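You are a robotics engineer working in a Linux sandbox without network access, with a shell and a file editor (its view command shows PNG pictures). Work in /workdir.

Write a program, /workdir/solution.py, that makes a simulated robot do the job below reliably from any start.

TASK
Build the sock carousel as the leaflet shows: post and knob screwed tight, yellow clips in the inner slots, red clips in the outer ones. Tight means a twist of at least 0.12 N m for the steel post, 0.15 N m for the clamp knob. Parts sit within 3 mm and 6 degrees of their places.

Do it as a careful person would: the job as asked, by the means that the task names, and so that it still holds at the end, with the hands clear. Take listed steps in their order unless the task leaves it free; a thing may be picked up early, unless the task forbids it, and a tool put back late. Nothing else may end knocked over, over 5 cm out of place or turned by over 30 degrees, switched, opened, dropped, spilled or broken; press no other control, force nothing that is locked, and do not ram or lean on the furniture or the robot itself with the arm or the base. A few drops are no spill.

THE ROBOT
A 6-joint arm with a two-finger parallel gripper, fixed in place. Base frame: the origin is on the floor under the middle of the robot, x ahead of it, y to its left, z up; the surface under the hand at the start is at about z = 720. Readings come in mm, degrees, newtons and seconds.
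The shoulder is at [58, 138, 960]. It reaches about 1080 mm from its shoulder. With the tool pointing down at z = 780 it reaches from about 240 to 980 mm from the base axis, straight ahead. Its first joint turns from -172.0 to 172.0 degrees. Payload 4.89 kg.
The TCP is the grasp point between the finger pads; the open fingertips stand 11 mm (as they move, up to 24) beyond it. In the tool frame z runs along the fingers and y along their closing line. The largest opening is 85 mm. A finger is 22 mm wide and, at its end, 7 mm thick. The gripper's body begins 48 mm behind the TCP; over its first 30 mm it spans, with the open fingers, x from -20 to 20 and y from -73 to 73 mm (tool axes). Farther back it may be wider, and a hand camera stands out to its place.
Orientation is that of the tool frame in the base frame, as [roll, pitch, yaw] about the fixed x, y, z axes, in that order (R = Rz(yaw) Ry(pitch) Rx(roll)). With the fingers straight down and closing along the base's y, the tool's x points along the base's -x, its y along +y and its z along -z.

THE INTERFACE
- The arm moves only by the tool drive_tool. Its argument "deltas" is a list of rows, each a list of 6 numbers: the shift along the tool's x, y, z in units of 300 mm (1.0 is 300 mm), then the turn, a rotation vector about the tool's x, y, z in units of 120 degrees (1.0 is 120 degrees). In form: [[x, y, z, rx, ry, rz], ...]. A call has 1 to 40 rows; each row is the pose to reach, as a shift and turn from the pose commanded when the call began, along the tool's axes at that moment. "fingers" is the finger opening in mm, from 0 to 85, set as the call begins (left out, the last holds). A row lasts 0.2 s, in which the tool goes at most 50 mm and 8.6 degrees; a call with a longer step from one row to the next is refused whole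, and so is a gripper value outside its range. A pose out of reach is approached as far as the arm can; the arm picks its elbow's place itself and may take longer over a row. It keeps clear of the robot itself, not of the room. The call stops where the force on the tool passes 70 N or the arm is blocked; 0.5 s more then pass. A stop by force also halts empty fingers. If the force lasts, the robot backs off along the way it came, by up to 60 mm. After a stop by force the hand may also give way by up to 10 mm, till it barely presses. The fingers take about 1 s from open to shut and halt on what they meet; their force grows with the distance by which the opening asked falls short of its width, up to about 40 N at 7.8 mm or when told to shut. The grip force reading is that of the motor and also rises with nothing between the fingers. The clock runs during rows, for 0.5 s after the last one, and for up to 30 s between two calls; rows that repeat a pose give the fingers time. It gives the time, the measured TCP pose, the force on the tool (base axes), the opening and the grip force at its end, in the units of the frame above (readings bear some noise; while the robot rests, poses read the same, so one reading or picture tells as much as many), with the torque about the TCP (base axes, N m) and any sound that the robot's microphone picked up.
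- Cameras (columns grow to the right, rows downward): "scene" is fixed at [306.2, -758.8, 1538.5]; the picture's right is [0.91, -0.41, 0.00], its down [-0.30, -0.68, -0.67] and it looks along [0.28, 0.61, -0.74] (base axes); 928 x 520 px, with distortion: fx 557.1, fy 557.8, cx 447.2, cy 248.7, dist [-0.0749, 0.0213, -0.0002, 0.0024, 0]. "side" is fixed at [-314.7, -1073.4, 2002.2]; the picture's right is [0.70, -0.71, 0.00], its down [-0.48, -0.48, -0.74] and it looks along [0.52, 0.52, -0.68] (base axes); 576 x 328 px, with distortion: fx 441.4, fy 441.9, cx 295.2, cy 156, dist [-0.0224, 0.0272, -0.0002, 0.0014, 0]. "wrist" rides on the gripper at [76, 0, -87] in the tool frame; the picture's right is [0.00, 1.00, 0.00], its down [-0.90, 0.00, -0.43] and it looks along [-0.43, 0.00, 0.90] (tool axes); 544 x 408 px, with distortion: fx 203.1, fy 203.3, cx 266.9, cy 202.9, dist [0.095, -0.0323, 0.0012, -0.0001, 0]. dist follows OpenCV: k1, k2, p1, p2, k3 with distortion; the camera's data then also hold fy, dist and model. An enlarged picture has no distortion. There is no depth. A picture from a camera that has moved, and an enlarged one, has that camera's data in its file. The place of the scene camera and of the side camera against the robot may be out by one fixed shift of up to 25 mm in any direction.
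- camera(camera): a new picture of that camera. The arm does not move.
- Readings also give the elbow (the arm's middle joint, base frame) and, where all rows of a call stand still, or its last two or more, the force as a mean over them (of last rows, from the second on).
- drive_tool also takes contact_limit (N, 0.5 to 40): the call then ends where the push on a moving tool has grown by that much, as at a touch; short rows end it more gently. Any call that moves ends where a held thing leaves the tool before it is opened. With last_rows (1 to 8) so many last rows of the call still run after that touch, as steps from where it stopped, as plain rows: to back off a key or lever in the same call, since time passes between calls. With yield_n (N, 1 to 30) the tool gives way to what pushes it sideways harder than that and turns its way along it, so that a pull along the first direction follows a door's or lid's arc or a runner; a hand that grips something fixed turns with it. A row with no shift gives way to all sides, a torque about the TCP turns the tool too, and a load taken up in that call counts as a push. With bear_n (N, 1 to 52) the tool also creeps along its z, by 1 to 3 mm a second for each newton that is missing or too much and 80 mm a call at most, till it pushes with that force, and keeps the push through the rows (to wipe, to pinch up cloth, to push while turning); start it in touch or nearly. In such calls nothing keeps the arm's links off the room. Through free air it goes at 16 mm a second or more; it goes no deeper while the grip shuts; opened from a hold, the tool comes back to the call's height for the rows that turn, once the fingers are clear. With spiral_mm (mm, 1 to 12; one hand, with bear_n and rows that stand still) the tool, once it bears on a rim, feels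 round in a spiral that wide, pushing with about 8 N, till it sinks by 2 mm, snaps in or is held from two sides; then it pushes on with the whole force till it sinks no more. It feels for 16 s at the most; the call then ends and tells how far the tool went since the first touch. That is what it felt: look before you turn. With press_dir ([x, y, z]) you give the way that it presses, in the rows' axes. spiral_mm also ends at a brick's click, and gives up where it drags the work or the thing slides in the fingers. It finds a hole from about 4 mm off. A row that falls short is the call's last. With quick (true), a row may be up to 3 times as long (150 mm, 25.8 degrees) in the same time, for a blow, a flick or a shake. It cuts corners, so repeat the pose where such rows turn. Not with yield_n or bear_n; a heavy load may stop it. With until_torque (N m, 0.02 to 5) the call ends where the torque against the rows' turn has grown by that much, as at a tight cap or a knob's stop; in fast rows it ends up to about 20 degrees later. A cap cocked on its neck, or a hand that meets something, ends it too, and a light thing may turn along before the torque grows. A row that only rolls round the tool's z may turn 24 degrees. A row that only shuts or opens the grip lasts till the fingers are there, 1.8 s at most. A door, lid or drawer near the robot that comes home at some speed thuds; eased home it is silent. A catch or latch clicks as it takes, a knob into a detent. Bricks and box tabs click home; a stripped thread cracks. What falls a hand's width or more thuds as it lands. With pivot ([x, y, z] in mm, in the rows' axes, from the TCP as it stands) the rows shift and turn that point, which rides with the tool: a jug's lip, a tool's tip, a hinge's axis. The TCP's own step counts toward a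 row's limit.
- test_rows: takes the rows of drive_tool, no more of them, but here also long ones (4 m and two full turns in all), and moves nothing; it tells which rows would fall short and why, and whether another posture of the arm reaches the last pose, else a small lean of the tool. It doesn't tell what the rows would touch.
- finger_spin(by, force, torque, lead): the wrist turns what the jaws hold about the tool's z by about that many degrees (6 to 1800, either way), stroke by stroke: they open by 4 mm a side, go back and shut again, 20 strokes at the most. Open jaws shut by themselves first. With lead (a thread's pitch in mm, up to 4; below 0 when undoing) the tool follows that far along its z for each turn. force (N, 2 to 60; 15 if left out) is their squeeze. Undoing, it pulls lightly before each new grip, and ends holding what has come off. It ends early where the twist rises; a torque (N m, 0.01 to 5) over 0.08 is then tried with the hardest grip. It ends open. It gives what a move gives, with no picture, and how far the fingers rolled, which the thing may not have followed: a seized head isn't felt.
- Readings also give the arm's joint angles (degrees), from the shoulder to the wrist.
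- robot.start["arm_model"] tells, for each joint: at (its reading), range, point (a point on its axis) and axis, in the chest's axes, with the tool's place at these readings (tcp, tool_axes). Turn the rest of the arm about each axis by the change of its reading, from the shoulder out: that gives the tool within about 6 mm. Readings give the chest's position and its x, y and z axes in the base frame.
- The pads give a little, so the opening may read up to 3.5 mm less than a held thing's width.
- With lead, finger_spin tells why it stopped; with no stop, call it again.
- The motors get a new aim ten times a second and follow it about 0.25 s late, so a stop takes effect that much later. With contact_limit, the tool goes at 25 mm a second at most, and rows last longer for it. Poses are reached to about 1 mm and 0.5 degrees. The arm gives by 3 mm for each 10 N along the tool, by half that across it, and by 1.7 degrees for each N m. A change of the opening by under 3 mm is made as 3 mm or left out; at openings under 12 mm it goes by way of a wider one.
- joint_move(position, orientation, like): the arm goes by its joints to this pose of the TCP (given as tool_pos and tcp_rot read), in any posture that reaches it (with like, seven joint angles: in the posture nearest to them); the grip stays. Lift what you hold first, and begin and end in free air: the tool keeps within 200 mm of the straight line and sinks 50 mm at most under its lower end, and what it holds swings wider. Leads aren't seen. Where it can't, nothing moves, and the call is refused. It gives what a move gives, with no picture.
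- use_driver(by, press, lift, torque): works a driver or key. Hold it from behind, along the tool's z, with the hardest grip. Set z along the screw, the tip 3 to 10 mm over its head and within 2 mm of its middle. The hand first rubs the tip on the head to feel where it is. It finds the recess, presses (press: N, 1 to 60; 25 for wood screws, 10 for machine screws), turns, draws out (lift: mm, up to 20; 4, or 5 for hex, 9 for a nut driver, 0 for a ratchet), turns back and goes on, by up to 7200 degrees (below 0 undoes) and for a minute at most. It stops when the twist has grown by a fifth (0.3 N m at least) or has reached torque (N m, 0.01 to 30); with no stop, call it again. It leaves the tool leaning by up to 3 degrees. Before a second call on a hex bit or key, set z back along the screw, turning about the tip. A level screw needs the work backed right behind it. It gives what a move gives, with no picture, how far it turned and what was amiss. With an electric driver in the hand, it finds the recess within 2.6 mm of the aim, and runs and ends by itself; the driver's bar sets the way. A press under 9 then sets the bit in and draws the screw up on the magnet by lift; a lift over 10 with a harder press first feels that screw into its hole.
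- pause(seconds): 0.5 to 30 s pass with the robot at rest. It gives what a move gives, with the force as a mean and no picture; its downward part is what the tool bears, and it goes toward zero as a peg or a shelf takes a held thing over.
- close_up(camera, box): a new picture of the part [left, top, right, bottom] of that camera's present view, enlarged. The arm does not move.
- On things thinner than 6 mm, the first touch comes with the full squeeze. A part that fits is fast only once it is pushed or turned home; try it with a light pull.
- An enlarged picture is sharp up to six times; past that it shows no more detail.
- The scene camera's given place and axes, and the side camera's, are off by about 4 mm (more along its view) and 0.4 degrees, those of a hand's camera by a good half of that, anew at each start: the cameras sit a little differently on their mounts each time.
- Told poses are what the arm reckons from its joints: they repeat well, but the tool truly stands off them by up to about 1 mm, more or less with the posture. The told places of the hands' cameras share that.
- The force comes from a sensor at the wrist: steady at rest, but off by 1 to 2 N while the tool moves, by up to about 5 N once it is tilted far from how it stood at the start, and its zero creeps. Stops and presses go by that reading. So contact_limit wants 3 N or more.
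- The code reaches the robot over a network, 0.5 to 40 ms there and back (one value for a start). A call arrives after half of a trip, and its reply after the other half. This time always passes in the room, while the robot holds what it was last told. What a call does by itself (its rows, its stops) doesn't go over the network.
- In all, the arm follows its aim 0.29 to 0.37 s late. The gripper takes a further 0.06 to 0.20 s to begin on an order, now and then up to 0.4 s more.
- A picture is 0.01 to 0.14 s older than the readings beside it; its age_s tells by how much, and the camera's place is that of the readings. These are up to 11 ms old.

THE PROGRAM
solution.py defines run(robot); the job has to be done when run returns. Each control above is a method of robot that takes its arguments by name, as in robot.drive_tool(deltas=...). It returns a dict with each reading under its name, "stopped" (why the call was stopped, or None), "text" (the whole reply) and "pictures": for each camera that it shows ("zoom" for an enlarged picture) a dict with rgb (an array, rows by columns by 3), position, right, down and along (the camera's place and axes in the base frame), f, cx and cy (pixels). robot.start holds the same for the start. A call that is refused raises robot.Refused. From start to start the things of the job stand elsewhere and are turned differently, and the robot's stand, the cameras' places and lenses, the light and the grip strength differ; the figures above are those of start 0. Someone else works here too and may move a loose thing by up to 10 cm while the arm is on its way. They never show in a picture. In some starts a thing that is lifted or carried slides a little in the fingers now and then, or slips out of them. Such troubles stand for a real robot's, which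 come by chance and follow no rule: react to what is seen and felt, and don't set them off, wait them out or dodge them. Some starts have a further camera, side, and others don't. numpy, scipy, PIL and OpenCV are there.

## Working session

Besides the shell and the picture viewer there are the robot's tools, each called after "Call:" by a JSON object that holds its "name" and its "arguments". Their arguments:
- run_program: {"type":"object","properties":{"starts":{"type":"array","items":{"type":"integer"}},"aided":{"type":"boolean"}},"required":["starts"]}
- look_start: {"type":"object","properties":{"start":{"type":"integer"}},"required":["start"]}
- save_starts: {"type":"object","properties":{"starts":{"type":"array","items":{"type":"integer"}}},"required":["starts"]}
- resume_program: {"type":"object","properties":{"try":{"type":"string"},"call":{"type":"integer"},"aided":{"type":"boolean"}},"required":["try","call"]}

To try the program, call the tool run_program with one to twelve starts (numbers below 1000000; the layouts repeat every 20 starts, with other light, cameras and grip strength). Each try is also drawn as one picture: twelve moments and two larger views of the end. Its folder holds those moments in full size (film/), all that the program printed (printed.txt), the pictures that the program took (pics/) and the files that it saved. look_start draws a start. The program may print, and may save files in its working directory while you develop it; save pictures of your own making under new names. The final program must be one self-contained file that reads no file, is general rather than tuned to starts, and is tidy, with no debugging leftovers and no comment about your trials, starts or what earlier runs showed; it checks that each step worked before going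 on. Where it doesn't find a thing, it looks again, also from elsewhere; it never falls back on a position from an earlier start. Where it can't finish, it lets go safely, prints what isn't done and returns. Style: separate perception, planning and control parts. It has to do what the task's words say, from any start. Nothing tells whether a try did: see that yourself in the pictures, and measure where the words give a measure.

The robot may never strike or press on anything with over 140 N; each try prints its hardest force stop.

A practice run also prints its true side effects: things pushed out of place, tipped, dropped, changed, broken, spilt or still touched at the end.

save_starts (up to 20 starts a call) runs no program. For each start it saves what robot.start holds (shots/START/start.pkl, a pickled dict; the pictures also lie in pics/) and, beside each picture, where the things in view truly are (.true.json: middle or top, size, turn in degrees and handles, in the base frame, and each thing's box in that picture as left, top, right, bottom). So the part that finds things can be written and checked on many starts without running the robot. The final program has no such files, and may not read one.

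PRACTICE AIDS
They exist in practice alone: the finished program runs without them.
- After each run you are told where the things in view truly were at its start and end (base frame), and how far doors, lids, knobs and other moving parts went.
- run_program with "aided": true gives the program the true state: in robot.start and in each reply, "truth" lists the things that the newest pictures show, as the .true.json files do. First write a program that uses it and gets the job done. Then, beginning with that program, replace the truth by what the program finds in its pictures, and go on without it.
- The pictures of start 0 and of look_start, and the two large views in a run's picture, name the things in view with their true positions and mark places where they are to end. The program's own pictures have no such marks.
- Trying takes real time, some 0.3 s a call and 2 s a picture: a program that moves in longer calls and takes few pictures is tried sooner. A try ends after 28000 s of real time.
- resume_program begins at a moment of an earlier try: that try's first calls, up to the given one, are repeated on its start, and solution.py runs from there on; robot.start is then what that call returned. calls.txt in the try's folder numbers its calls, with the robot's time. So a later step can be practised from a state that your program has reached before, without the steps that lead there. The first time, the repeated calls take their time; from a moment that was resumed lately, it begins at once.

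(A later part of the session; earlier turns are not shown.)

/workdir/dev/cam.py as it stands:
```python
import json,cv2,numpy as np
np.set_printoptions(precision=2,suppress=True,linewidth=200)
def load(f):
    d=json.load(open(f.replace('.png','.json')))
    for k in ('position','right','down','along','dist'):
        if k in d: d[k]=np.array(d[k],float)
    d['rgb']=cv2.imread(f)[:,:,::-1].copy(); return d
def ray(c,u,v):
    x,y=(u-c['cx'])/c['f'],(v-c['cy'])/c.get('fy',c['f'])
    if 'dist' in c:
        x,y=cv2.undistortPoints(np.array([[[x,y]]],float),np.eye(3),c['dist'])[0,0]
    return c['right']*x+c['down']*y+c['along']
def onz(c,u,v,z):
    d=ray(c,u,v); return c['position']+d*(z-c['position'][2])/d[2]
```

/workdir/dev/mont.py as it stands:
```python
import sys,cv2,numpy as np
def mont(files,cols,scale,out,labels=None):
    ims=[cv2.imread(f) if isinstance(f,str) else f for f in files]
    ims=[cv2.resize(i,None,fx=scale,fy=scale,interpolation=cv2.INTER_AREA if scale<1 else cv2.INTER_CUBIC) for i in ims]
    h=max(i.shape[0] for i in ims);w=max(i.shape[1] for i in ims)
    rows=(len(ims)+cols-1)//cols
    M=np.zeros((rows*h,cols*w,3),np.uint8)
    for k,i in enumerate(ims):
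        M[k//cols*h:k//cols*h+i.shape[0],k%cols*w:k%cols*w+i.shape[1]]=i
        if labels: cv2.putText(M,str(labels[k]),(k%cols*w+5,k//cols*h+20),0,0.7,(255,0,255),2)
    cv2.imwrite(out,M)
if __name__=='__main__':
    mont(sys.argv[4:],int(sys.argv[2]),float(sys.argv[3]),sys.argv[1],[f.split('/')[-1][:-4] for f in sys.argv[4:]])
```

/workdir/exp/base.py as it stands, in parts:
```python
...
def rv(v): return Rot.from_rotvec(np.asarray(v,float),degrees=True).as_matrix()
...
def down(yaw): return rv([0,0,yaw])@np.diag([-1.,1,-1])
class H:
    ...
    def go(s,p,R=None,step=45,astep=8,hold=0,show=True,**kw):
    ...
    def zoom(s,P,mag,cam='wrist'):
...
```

View /tmp/v/a.png

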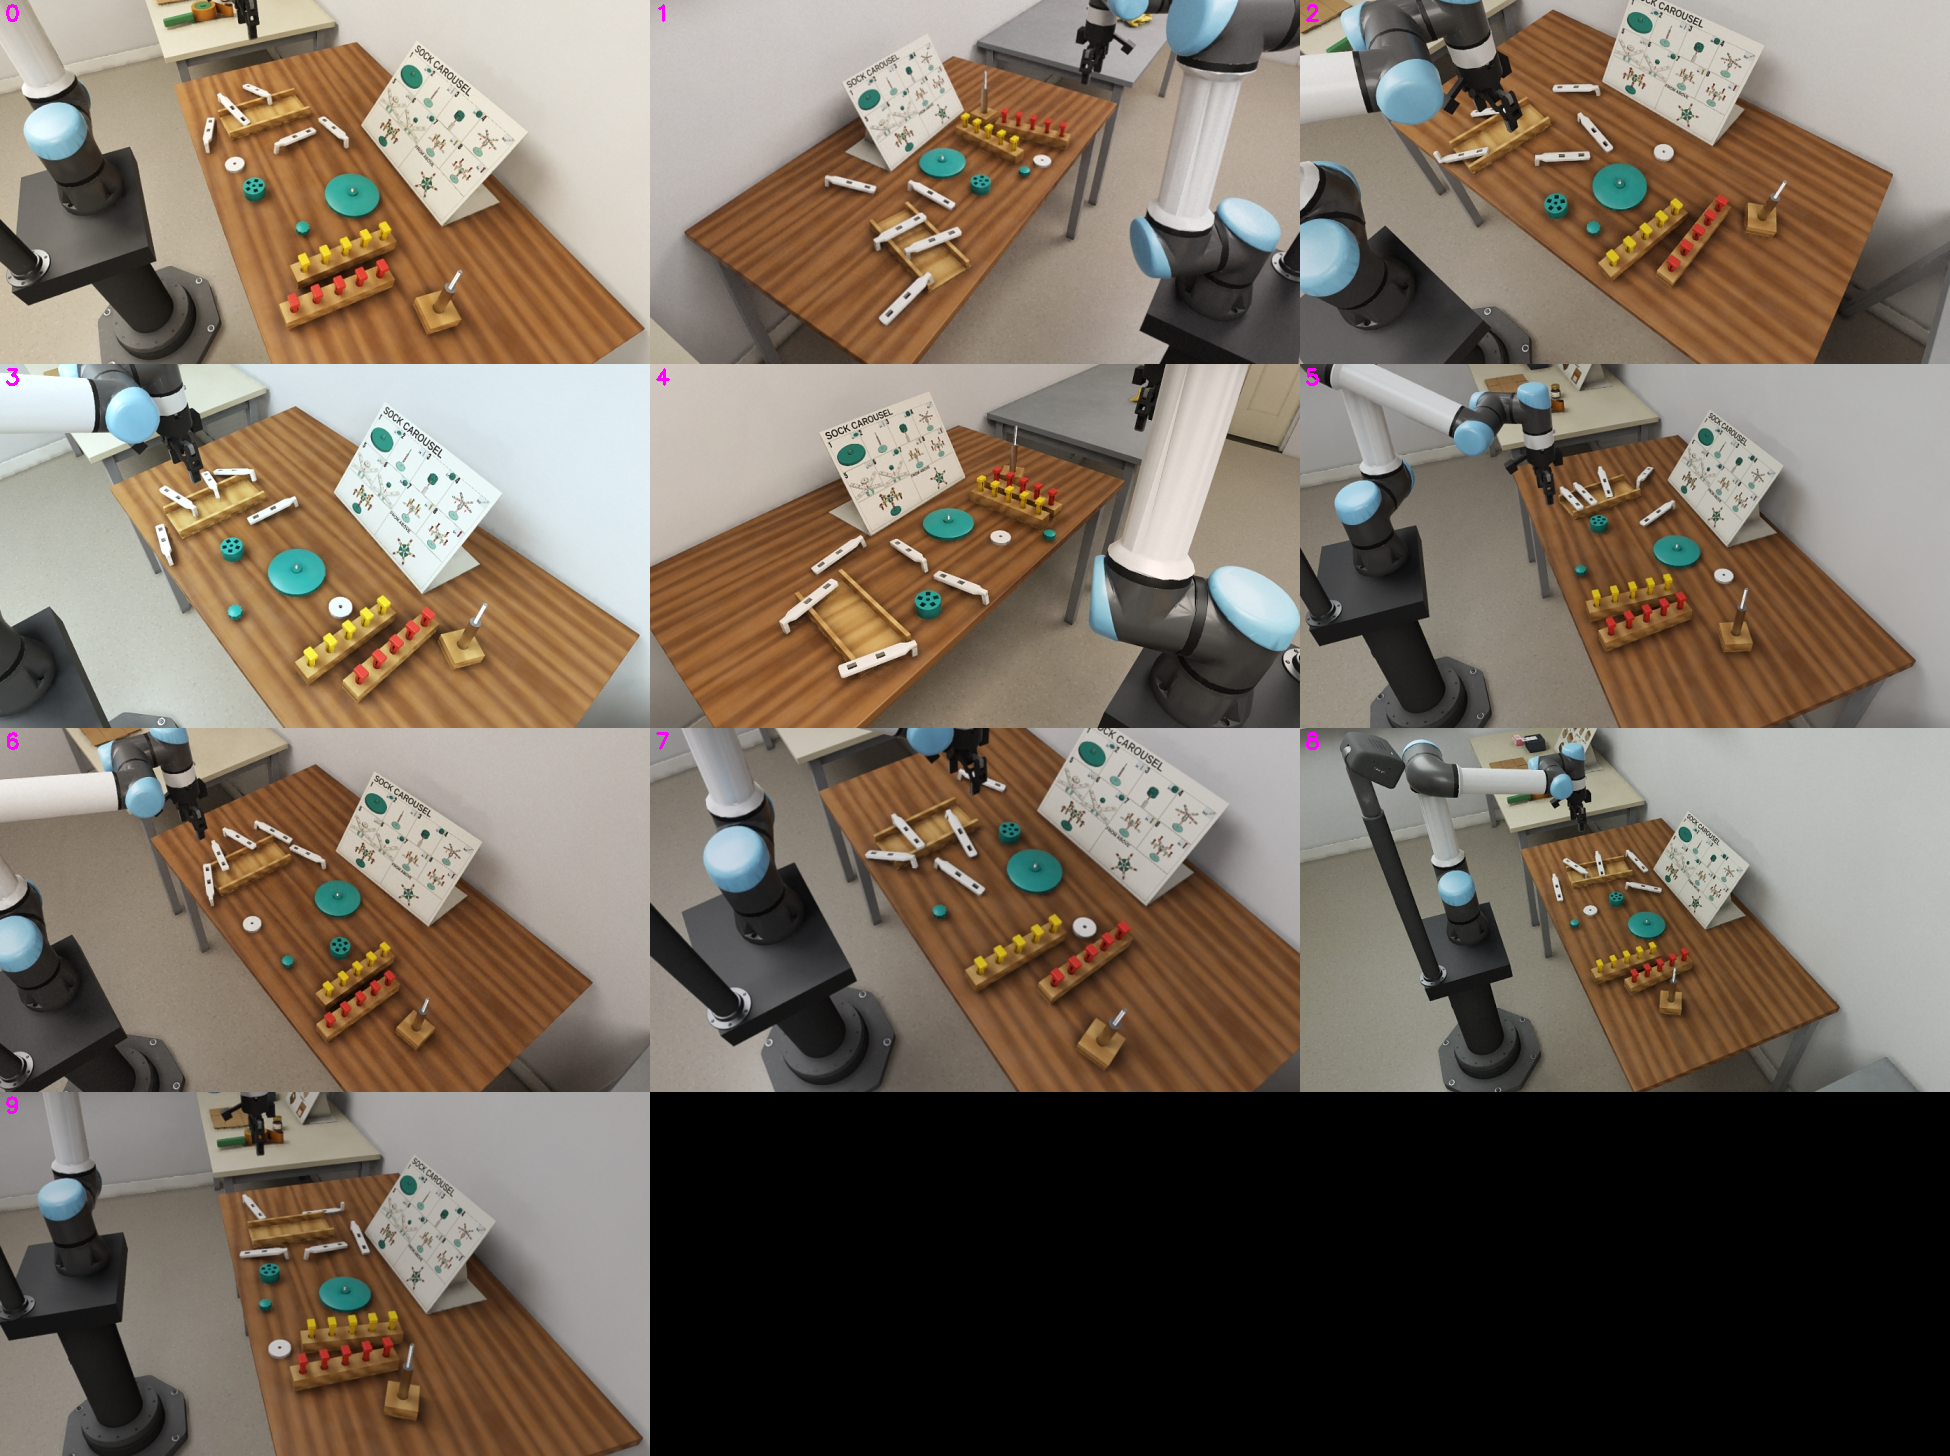

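View /tmp/v/b.png

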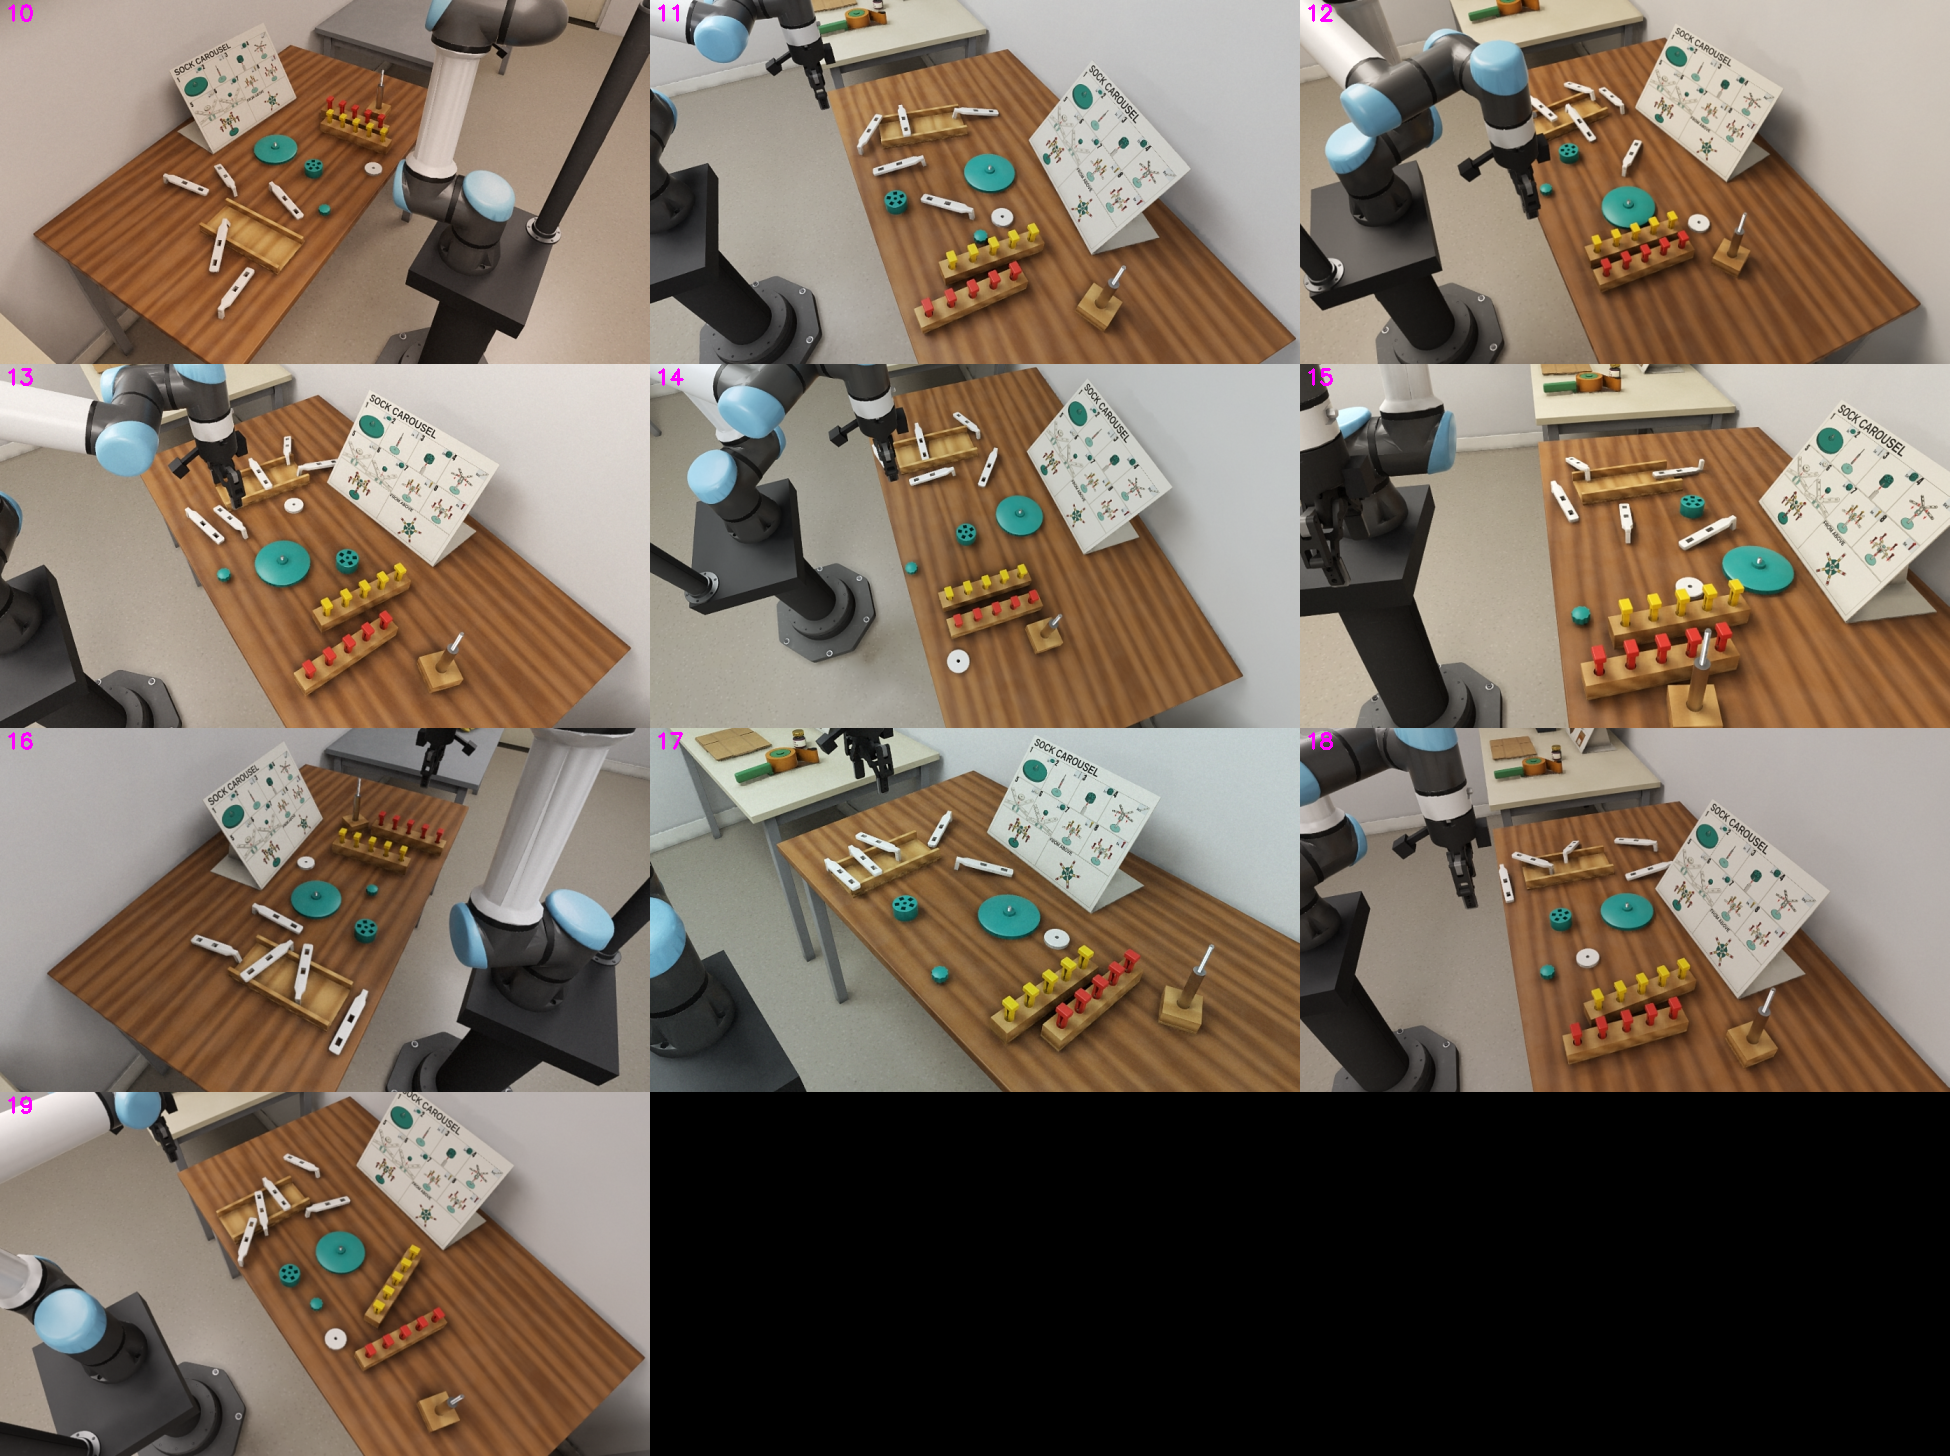

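View /tmp/v/c.png

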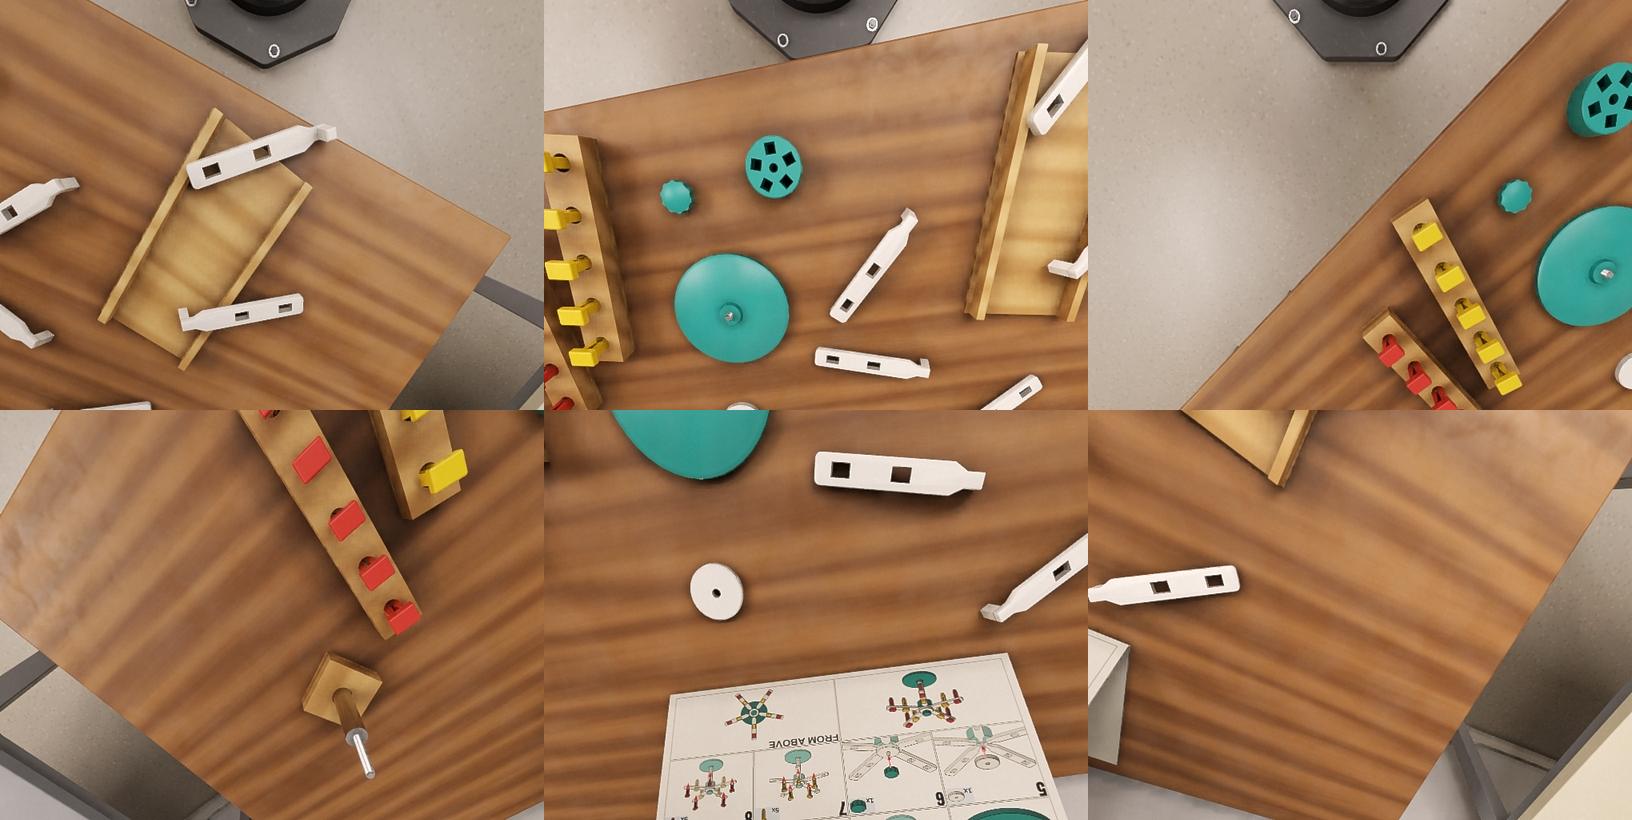

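```bash
cd /workdir; python3 - <<'E'
import sys,pickle; sys.path.insert(0,'dev')
from mont import mont
import glob
fs=sorted(glob.glob('runs/003_start17/pics/*zoom.png'))+sorted(glob.glob('runs/004_start17/pics/*zoom.png'))+sorted(glob.glob('runs/005_start17/pics/*zoom.png'))
print(len(fs))
mont(fs,9,0.36,'/tmp/v/a.png',[f[7:8]+':'+f.split('/')[-1][:3] for f in fs])
for k in (0,5):
    s=pickle.load(open(f'shots/{k}/start.pkl','rb'))
    print(s['arm_model']); print({a:b for a,b in s.items() if a not in('pictures','arm_model','text','truth')})
import json,numpy as np
print([int(np.hypot(*[t for t in json.load(open(f'shots/{k}/pics/000_scene.true.json'))['things'] if 'foot' in t['name']][0]['centre'][:2])) for k in range(20)])
E
```

```text
61
{'at': [0.81, -0.78, 0.0, 102.97, 102.2, 90.02, 0.89], 'range': [[-170.0, 170.0], [-95.0, 112.0], [0.0, 0.0], [2.0, 164.0], [-66.0, 273.0], [-170.0, 170.0], [-175.0, 175.0]], 'point': [[60.0, 0.0, 0.0], [58.1, 138.0, 0.0], [58.1, 138.0, 0.0], [54.1, 6.9, 425.0], [437.3, 12.3, 342.2], [435.5, 139.3, 342.2], [535.5, 140.7, 242.2]], 'axis': [[0.0, 0.0, 1.0], [-0.0141, 0.9999, 0.0], [0.0, 0.0, 0.0], [-0.0141, 0.9999, 0.0], [0.0141, -0.9999, 0.0], [-0.9999, -0.0141, -0.0002], [0.0002, -0.0004, -1.0]], 'slides': [False, False, False, False, False, False, False], 'tcp': [535.5, 140.6, 100.2], 'tool_axes': [[-1.0, 0.0015, -0.0002], [0.0015, 1.0, -0.0004], [0.0002, -0.0004, -1.0]]}
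{'stopped': None, 'time_s': 0.0, 'tool_pos': [535.6, 140.5, 1060.1], 'tcp_rot': [-180.0, 0.0, 179.9], 'ft_force': [0.0, 0.0, 0.0], 'torque': [0.0, 0.0, 0.0], 'finger_gap': 85.3, 'finger_force': 0.1, 'joint angles': [0.8, -0.8, 0.0, 103.0, 102.2, 90.0, 0.9], 'elbow': [54.1, 7.0, 1385.0], 'chest position': [0.0, -0.2, 960.1], 'chest axes': [[1.0, -0.0004, 0.0], [0.0004, 1.0, 0.0], [0.0, 0.0, 1.0]]}
{'at': [-27.91, 2.68, 0.0, 113.3, 116.0, 90.0, -27.92], 'range': [[-170.0, 170.0], [-95.0, 112.0], [0.0, 0.0], [2.0, 164.0], [-66.0, 273.0], [-170.0, 170.0], [-175.0, 175.0]], 'point': [[60.0, 0.0, 0.0], [124.6, 121.9, 0.0], [124.6, 121.9, 0.0], [80.9, -3.1, 424.5], [392.2, -168.1, 252.8], [451.7, -55.9, 252.8], [540.1, -102.7, 152.8]], 'axis': [[0.0, 0.0, 1.0], [0.4681, 0.8837, 0.0], [0.0, 0.0, 0.0], [0.4681, 0.8837, 0.0], [-0.4681, -0.8837, 0.0], [-0.8837, 0.4681, -0.0003], [0.0003, -0.0002, -1.0]], 'slides': [False, False, False, False, False, False, False], 'tcp': [540.1, -102.7, 10.8], 'tool_axes': [[-1.0, -0.0002, -0.0003], [-0.0002, 1.0, -0.0002], [0.0003, -0.0002, -1.0]]}
{'stopped': None, 'time_s': 0.0, 'tool_pos': [540.0, -102.8, 970.8], 'tcp_rot': [180.0, 0.0, 180.0], 'ft_force': [0.0, 0.0, 0.0], 'torque': [0.0, 0.0, 0.0], 'finger_gap': 85.1, 'finger_force': 0.0, 'joint angles': [-27.9, 2.7, 0.0, 113.3, 116.0, 90.0, -27.9], 'elbow': [80.8, -3.1, 1385.1], 'chest position': [-0.1, 0.1, 960.0], 'chest axes': [[1.0, 0.0, 0.0], [0.0, 1.0, 0.0], [0.0, 0.0, 1.0]]}
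[707, 870, 658, 687, 775, 931, 905, 711, 720, 803, 759, 902, 695, 698, 833, 876, 611, 733, 858, 703]
```

View /tmp/v/a.png

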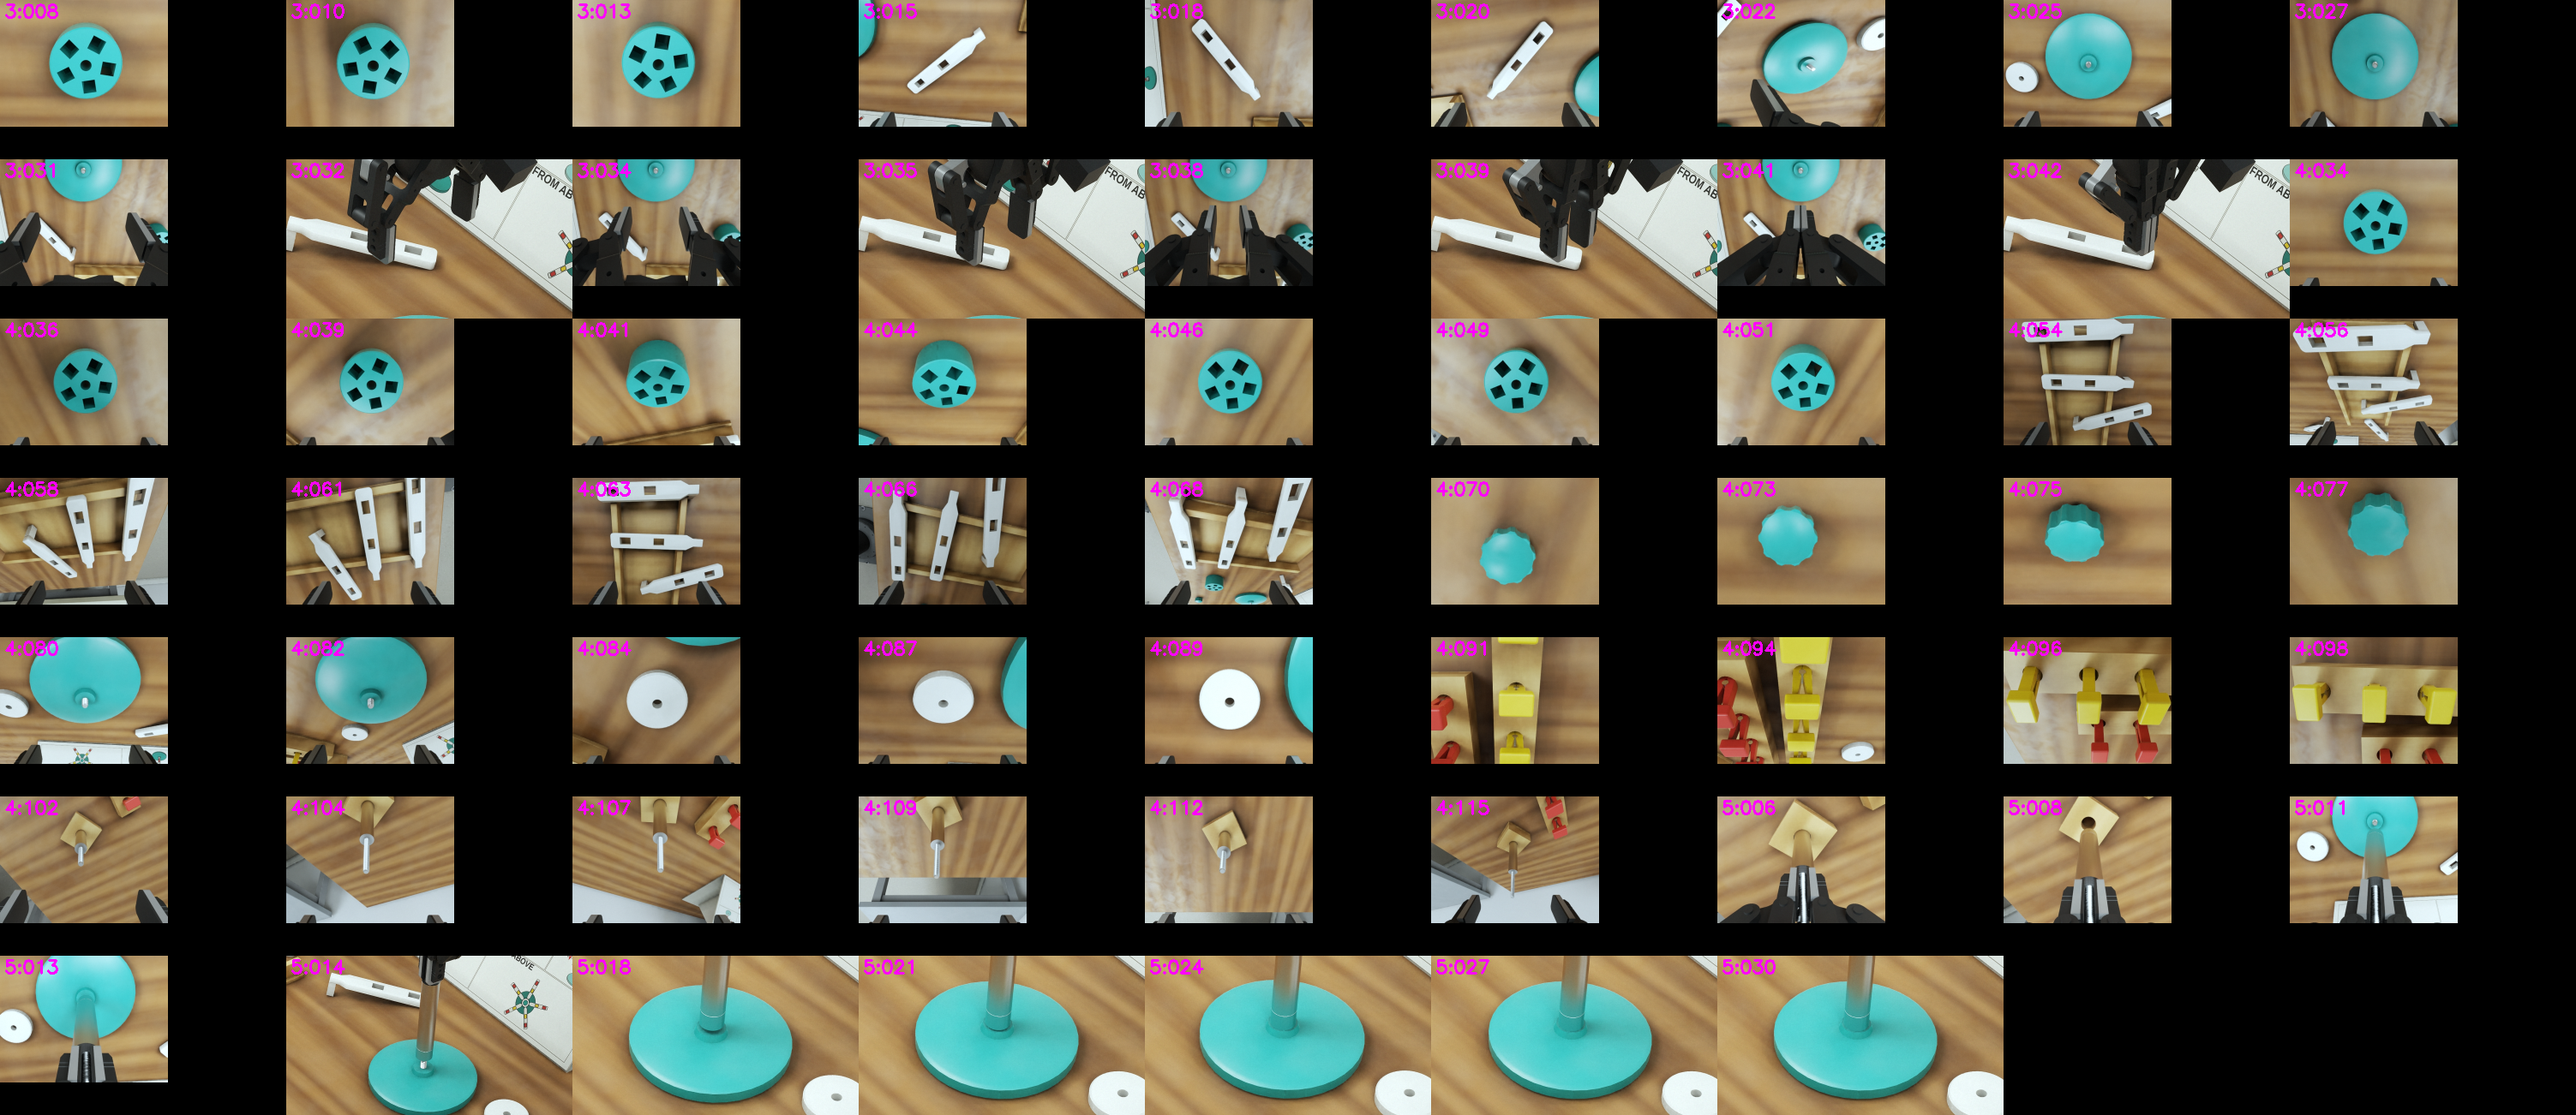

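```bash
cd /workdir; python3 - <<'E'
import json,sys; sys.path.insert(0,'dev')
from cam import *
for t in json.load(open('shots/17/pics/000_scene.true.json'))['things']: print(t['name'],t['centre'],t['yaw'],t['tilt'])
c=load('runs/004_start17/pics/073_zoom.png'); m=(c['rgb'][...,1].astype(int)-c['rgb'][...,0])>40; v,u=np.nonzero(m); print('knob',onz(c,u.mean(),v.mean(),738))
c=load('shots/17/pics/000_scene.png'); print(c['position'],c['along'],c['right'])
E
cat dev/g_rest.py | head -30
```

```text
carousel foot [726.0, -104.0, 738.0] -177.0 0
pocketed hub [550.0, 63.0, 736.0] 63.0 0
white carousel arm [799.0, 68.0, 726.0] -49.0 10
white carousel arm [564.0, 271.0, 742.0] -92.0 0
white carousel arm [489.0, 257.0, 742.0] -88.0 0
white carousel arm [634.0, 314.0, 742.0] 106.0 2
white carousel arm [829.0, 286.0, 726.0] -149.0 10
round hub cover [757.0, -224.0, 725.0] 176.0 0
yellow sock clip [512.0, -323.0, 764.0] -91.0 0
yellow sock clip [562.0, -324.0, 764.0] -91.0 0
yellow sock clip [612.0, -325.0, 764.0] -91.0 0
yellow sock clip [662.0, -326.0, 764.0] -91.0 0
yellow sock clip [712.0, -328.0, 764.0] -91.0 0
red sock clip [573.0, -394.0, 764.0] -90.0 0
red sock clip [623.0, -393.0, 764.0] -90.0 0
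red sock clip [673.0, -393.0, 764.0] -90.0 0
knob [ 490.46 -143.98  738.  ]
[ 114.2 -662.7 1493.2] [ 0.48  0.58 -0.65] [ 0.77 -0.64  0.  ]
exec(open('/workdir/dev/fit0.py').read())
C=twist(np.load('/workdir/dev/corr17.npy'))
def go(name,vs,model,p0,names,g0,ps,r0=(15,10,6),out=None,gs=3):
    n=len(p0);g0=np.array(g0,float)
    x=fit(vs,model,np.r_[p0,g0],np.r_[ps,0*g0],radii=r0,verbose=False)
    x=fit(vs,model,x,np.r_[ps,0*g0+gs],radii=(10,8,6,4,3),verbose=False)
    x=fit(vs,model,x,np.r_[ps,0*g0+gs],radii=(3,2,2),out=out)
    print(name,x[:n],dict(zip(names.split(','),x[n:].round(2).tolist())))
STEEL=np.array([1.,0,0])
def foot(x,k):
    R,h,c,rb,hb,hs,rs,cs=x[3:]
    return C,upright(x[:3]),[(lathe((R,0),(R,h),(R-c,h+c/2),count=48),TEALW)],[]
def stud(x,k):
    hb,hs,rs,cs=x[3:]
    return C,upright(x[:3]),[(lathe((rs,hb),(rs,hs-cs),(rs-cs,hs),count=24),STEEL)],[]
fv=V('004_start17',[80,82])+V('003_start17',[25,27])
go('foot',fv,foot,[725.2,-103.7,718.5],'R,h,c,rb,hb,hs,rs,cs',[72,12,2,15,22,36,4,1],[3,3,.3],out=('/workdir/dev/a1.png',2,2))
go('stud',fv,stud,[725.2,-103.7,718.5],'hb,hs,rs,cs',[22,36,4,1],[3,3,.01],r0=(5,3),out=('/workdir/dev/a2.png',4,4))
def cover(x,k):
    R,h,c,rh=x[3:]
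    return C,upright(x[:3]),[(lathe((R-c,0),(R,c),(R,h-c),(R-c,h),count=48),WHITEW)],[(layers((circle(rh,16),h)),Z,LUM,-1)]
go('cover',V('004_start17',[84,87,89]),cover,[756.2,-223.7,718.5],'R,h,c,rh',[28,10,1,4.6],[3,3,1],out=('/workdir/dev/a3.png',2,2))
def knob(x,k):
    R,h,c=x[3:]
    return C,upright(x[:3]),[(lathe((R,0),(R,h-c),(R-c,h),count=48),TEALW)],[]
go('knob',V('004_start17',[70,73,75,77]),knob,[495,-136,718.5],'R,h,c',[16,20,1],[5,5,.5],r0=(40,25,15,10,6),out=('/workdir/dev/a4.png',4,4))
def clip(x,k):
    a,b,h,r=x[4:]
    return C,upright(x[:3],x[3]),[(layers((rounded(-a+r,a-r,-b+r,b-r,.2),0),(rounded(-a+.3*r,a-.3*r,-b+.3*r,b-.3*r,.7*r),-.3*r),(rounded(-a,a,-b,b,r),-r),(rounded(-a,a,-b,b,r),-h+r),(rounded(-a+.3*r,a-.3*r,-b+.3*r,b-.3*r,.7*r),-h+.3*r),(rounded(-a+r,a-r,-b+r,b-r,.2),-h)),YEL),(box(-8,8,-5,5,-50,-5),None)],[]
go('clip',V('004_start17',[91,94,96,98]),clip,[561.2,-323.7,800.5,-91],'a,b,h,r',[13,9,12,2],[3,3,1,3],out=('/workdir/dev/a5.png',4,4))
```

```bash
cd /workdir; cat > exp/inhand.py <<'E'
def run(robot):
    h=H(robot)
    def show(P,yaw,w):
        h.go([560,-250,1000],down(yaw),hold=1)
        h.zoom(h.p+[0,0,-30],2.5)
        # horizontal, in front of the scene camera
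        for R in (down(-40)@rv([0,-75,0]), down(-40)@rv([0,-75,0])@rv([0,0,90])):
            h.go([560,-330,1050],R,hold=1)
            h.zoom(h.p+R[:,2]*30,6,'scene')
        h.go([560,-250,1000],down(yaw),hold=1)
    # clip
    P=np.array([562,-324,802.])
    h.go([562,-324,950],down(-91),fingers=32)
    h.go(P+[0,0,12],hold=1); h.go(P+[0,0,12],hold=4,fingers=0)
    h.go(P+[0,0,100],hold=1); h.zoom(P+[0,0,40],2.5)
    show(P,-91,18)
    h.go(P+[0,0,100],down(-91),hold=1); h.go(P+[0,0,14],contact_limit=5); h.go(h.p,hold=4,fingers=32); h.go(P+[0,0,120])
    for P,g in (([490.5,-143.5,744],50),([550,63,748],75)):
        P=np.array(P,float)
        h.go([P[0],P[1],920],down(0),fingers=g)
        h.go(P,hold=1); h.go(P,hold=4,fingers=0); h.go(P+[0,0,100],hold=1)
        h.go([560,-250,1000],down(0),hold=1)
        h.zoom(h.p+[0,0,-10],2)
        for R in (down(-125)@rv([0,-80,0]), down(-40)@rv([0,-75,0])@rv([0,0,50])):
            h.go([560,-330,1050],R,hold=1)
            h.zoom(h.p+R[:,2]*20,6,'scene')
        h.go([560,-250,1000],down(0),hold=1)
        h.go(P+[0,0,100]); h.go(P+[0,0,10]); h.go(P,contact_limit=5); h.go(h.p,hold=4,fingers=g); h.go(P+[0,0,170])
E
cat exp/base.py exp/inhand.py > solution.py
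```

```text
(no output)
```

Call:
{"name": "run_program", "arguments": {"starts": [17], "aided": true}}

```text
start 17: the program ran to its end; ended at 83 s after 48 calls; force stops 0; side effects: none; picture: runs/009_start17/film.png
truly, at the start (base frame, mm): carousel foot middle [726.0, -104.0, 738.0], turned -177.0 degrees; pocketed hub middle [550.0, 63.0, 736.0], turned 63.0 degrees; white carousel arm middle [799.0, 68.0, 726.0], turned -49.0 degrees; white carousel arm middle [564.0, 271.0, 742.0], turned -92.0 degrees; white carousel arm middle [489.0, 257.0, 742.0], turned -88.0 degrees; white carousel arm middle [634.0, 314.0, 742.0], turned 106.0 degrees; white carousel arm middle [829.0, 286.0, 726.0], turned -149.0 degrees; round hub cover middle [757.0, -224.0, 725.0], turned 176.0 degrees; yellow sock clip middle [512.0, -323.0, 764.0], turned -91.0 degrees; yellow sock clip middle [562.0, -324.0, 764.0], turned -91.0 degrees; yellow sock clip middle [612.0, -325.0, 764.0], turned -91.0 degrees; yellow sock clip middle [662.0, -326.0, 764.0], turned -91.0 degrees; yellow sock clip middle [712.0, -328.0, 764.0], turned -91.0 degrees; red sock clip middle [573.0, -394.0, 764.0], turned -90.0 degrees; red sock clip middle [623.0, -393.0, 764.0], turned -90.0 degrees; red sock clip middle [673.0, -393.0, 764.0], turned -90.0 degrees
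truly, at the end (base frame, mm): carousel foot middle [726.0, -104.0, 738.0], turned -177.0 degrees; pocketed hub middle [550.0, 63.0, 736.0], turned 63.0 degrees; white carousel arm middle [799.0, 68.0, 726.0], turned -49.0 degrees; white carousel arm middle [564.0, 271.0, 742.0], turned -92.0 degrees; white carousel arm middle [489.0, 257.0, 742.0], turned -88.0 degrees; white carousel arm middle [634.0, 314.0, 742.0], turned 106.0 degrees; white carousel arm middle [829.0, 286.0, 726.0], turned -149.0 degrees; round hub cover middle [757.0, -224.0, 725.0], turned 176.0 degrees; yellow sock clip middle [512.0, -323.0, 764.0], turned -91.0 degrees; yellow sock clip middle [562.0, -324.0, 764.0], turned -91.0 degrees; yellow sock clip middle [612.0, -325.0, 764.0], turned -91.0 degrees; yellow sock clip middle [662.0, -326.0, 764.0], turned -91.0 degrees; yellow sock clip middle [712.0, -328.0, 764.0], turned -91.0 degrees; red sock clip middle [573.0, -394.0, 764.0], turned -90.0 degrees; red sock clip middle [623.0, -393.0, 764.0], turned -90.0 degrees; red sock clip middle [673.0, -393.0, 764.0], turned -90.0 degrees
32.3 41.6 t 48.2 None [] real 4.5
go [ 490.5 -143.5  844. ] err [ 0.   0.7 -0.2] [ 0.  -0.1 -0. ] F [0.6, 0.3, -0.1] T [-0.05, 0.08, 0.02] gap 32.3 41.8 t 49.9 None [] real 2.4
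go [ 490.5 -143.5  754. ] err [-0.1 -0.2  0.4] [0. 0. 0.] F [0.4, -0.6, 0.3] T [0.08, 0.07, 0.01] gap 32.3 42.0 t 50.9 None [] real 1.4
go [ 490.5 -143.5  744. ] err [ 0.1 -0.1  0.2] [-0.   0.1  0. ] F [0.2, -0.1, 1.3] T [0.06, 0.1, 0.03] gap 32.3 41.9 t 52.0 None [] real 1.3
go [ 490.6 -143.6  744.2] err [0. 0. 0.] [0. 0. 0.] F [0.6, -0.2, 0.1] T [0.04, 0.1, 0.03] gap 49.9 0.0 t 54.1 None [] real 1.5
go [ 490.5 -143.5  914. ] err [-1.   0.5 -0.8] [ 0.  -0.1 -0. ] F [0.0, -0.2, -0.1] T [0.01, 0.01, -0.01] gap 49.9 0.1 t 55.5 None [] real 1.4
go [550.  63. 920.] err [ 0.5 -0.7  0.7] [-0.3  0.1  0. ] F [0.3, 0.0, -0.1] T [-0.02, 0.04, 0.02] gap 75.2 0.1 t 57.2 None [] real 1.3
go [550.  63. 748.] err [-0.6  1.6  0. ] [ 0.2 -0.1 -0. ] F [0.2, -0.3, 0.3] T [0.03, 0.03, 0.02] gap 75.2 0.1 t 58.9 None [] real 1.2
go [550.  63. 748.] err [ 0.7 -0.1  0.3] [0. 0. 0.] F [0.3, -0.1, 0.3] T [0.01, 0.07, 0.01] gap 57.6 41.8 t 61.2 None [] real 2.6
go [550.  63. 848.] err [ 0.2 -0.6 -0.5] [0. 0. 0.] F [0.4, -0.3, -0.8] T [0.05, 0.06, 0.0] gap 57.6 40.8 t 62.6 None [] real 2.2
go [ 560. -250. 1000.] err [ 0.1 -0.7 -1.1] [ 0.2 -0.1  0. ] F [0.4, -0.2, -0.4] T [0.02, 0.08, -0.01] gap 57.6 40.8 t 65.1 None [] real 3.2
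go [ 560. -330. 1050.] err [  0.3  23.1 -14.1] [24.28 12.84 29.16] F [-4.3, 5.4, -0.7] T [-0.35, -0.31, 0.71] gap 57.6 40.9 t 68.6 None [] real 4.5
go [ 560. -330. 1050.] err [ 0.5  0.3 -0.4] [ 0.17 -0.07  0.13] F [-5.4, 2.9, -2.3] T [-0.28, -0.43, 0.12] gap 57.6 41.1 t 71.5 None [] real 3.9
go [ 560. -250. 1000.] err [-0.5 -0.7 -0.1] [-0.1 -0.2 -0.1] F [0.5, 0.4, -0.1] T [-0.04, 0.07, 0.01] gap 57.6 40.7 t 75.2 None [] real 4.8
go [550.  63. 848.] err [-0.1  0.2 -0.2] [-0.1  0.1 -0. ] F [0.7, -0.2, -0.5] T [0.02, 0.1, 0.02] gap 57.6 40.7 t 77.4 None [] real 3.6
go [550.  63. 758.] err [-0.5  0.4  0.3] [0. 0. 0.] F [0.2, 0.1, -0.9] T [-0.02, 0.03, 0.01] gap 57.6 41.2 t 78.5 None [] real 1.4
go [550.  63. 748.] err [ 0.6 -0.1 -0.1] [ 0.1 -0.   0. ] F [0.4, 0.0, -0.6] T [0.0, 0.05, 0.01] gap 57.6 40.7 t 79.5 None [] real 1.4
go [550.6  62.9 747.9] err [ 0.  -0.1  0. ] [0. 0. 0.] F [0.5, 0.2, 0.2] T [-0.03, 0.07, 0.02] gap 75.7 0.2 t 81.6 None [] real 1.8
go [550.  63. 918.] err [-0.1 -0.1  0.5] [-0.  -0.1  0. ] F [0.4, 0.0, 0.3] T [-0.01, 0.06, -0.02] gap 75.7 0.0 t 83.1 None [] real 1.4
```

```bash
cd /workdir; python3 - <<'E'
import sys,pickle; sys.path.insert(0,'dev')
from mont import mont
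import glob,cv2
fs=sorted(glob.glob('runs/009_start17/pics/*zoom.png'))
ims=[cv2.imread(f) for f in fs]; ims=[i[:,150:-150] if i.shape[1]>600 else i for i in ims]
mont(ims,4,0.8,'/tmp/v/a.png',[f.split('/')[-1][:3] for f in fs])
E
grep -n "gap 1[0-9]" runs/009_start17/printed.txt | head -12 | cut -c1-200
```

```text
3:go [ 562. -324.  814.] err [-0.1 -0.8  0.1] [0. 0. 0.] F [-0.4, 0.2, 0.6] T [-0.01, -0.03, 0.01] gap 18.0 42.2 t 6.4 None [] real 1.9
4:go [ 562. -324.  902.] err [-0.1  0.   0.2] [ 0.   0.1 -0. ] F [0.7, 0.1, -0.1] T [-0.02, 0.1, -0.01] gap 18.0 41.5 t 7.7 None [] real 2.1
5:go [ 560. -250. 1000.] err [-0.2 -0.9 -0.1] [ 0.3  -0.01 -0.1 ] F [-0.1, -0.2, -0.2] T [0.03, -0.02, -0.01] gap 18.0 41.9 t 9.1 None [] real 2.0
6:go [ 560. -330. 1050.] err [0.2 0.  1. ] [-0.06 -0.08 -0.  ] F [-6.1, 2.9, -1.4] T [-0.26, -0.41, 0.16] gap 18.0 42.3 t 12.4 None [] real 4.4
7:go [ 560. -330. 1050.] err [ 0.2  0.  -0.5] [0.05 0.22 0.1 ] F [-6.0, 3.4, -1.2] T [-0.24, -0.37, 0.13] gap 18.0 42.1 t 15.7 None [] real 4.2
8:go [ 560. -250. 1000.] err [0.5 0.6 0.6] [-0.  -0.1  0.2] F [0.5, -0.4, -0.1] T [0.06, 0.07, 0.01] gap 18.0 42.1 t 18.8 None [] real 4.0
9:go [ 562. -324.  902.] err [-0.3 -0.7 -0.7] [-0.  -0.2  0.2] F [0.4, -0.2, 0.3] T [0.02, 0.08, 0.02] gap 18.0 41.9 t 20.2 None [] real 2.4
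10:go [ 562. -324.  816.] err [-0.4 -0.6  0.3] [0. 0. 0.] F [0.0, -0.2, 0.3] T [0.03, 0.01, 0.02] gap 18.0 42.0 t 24.3 None [] real 4.8
```

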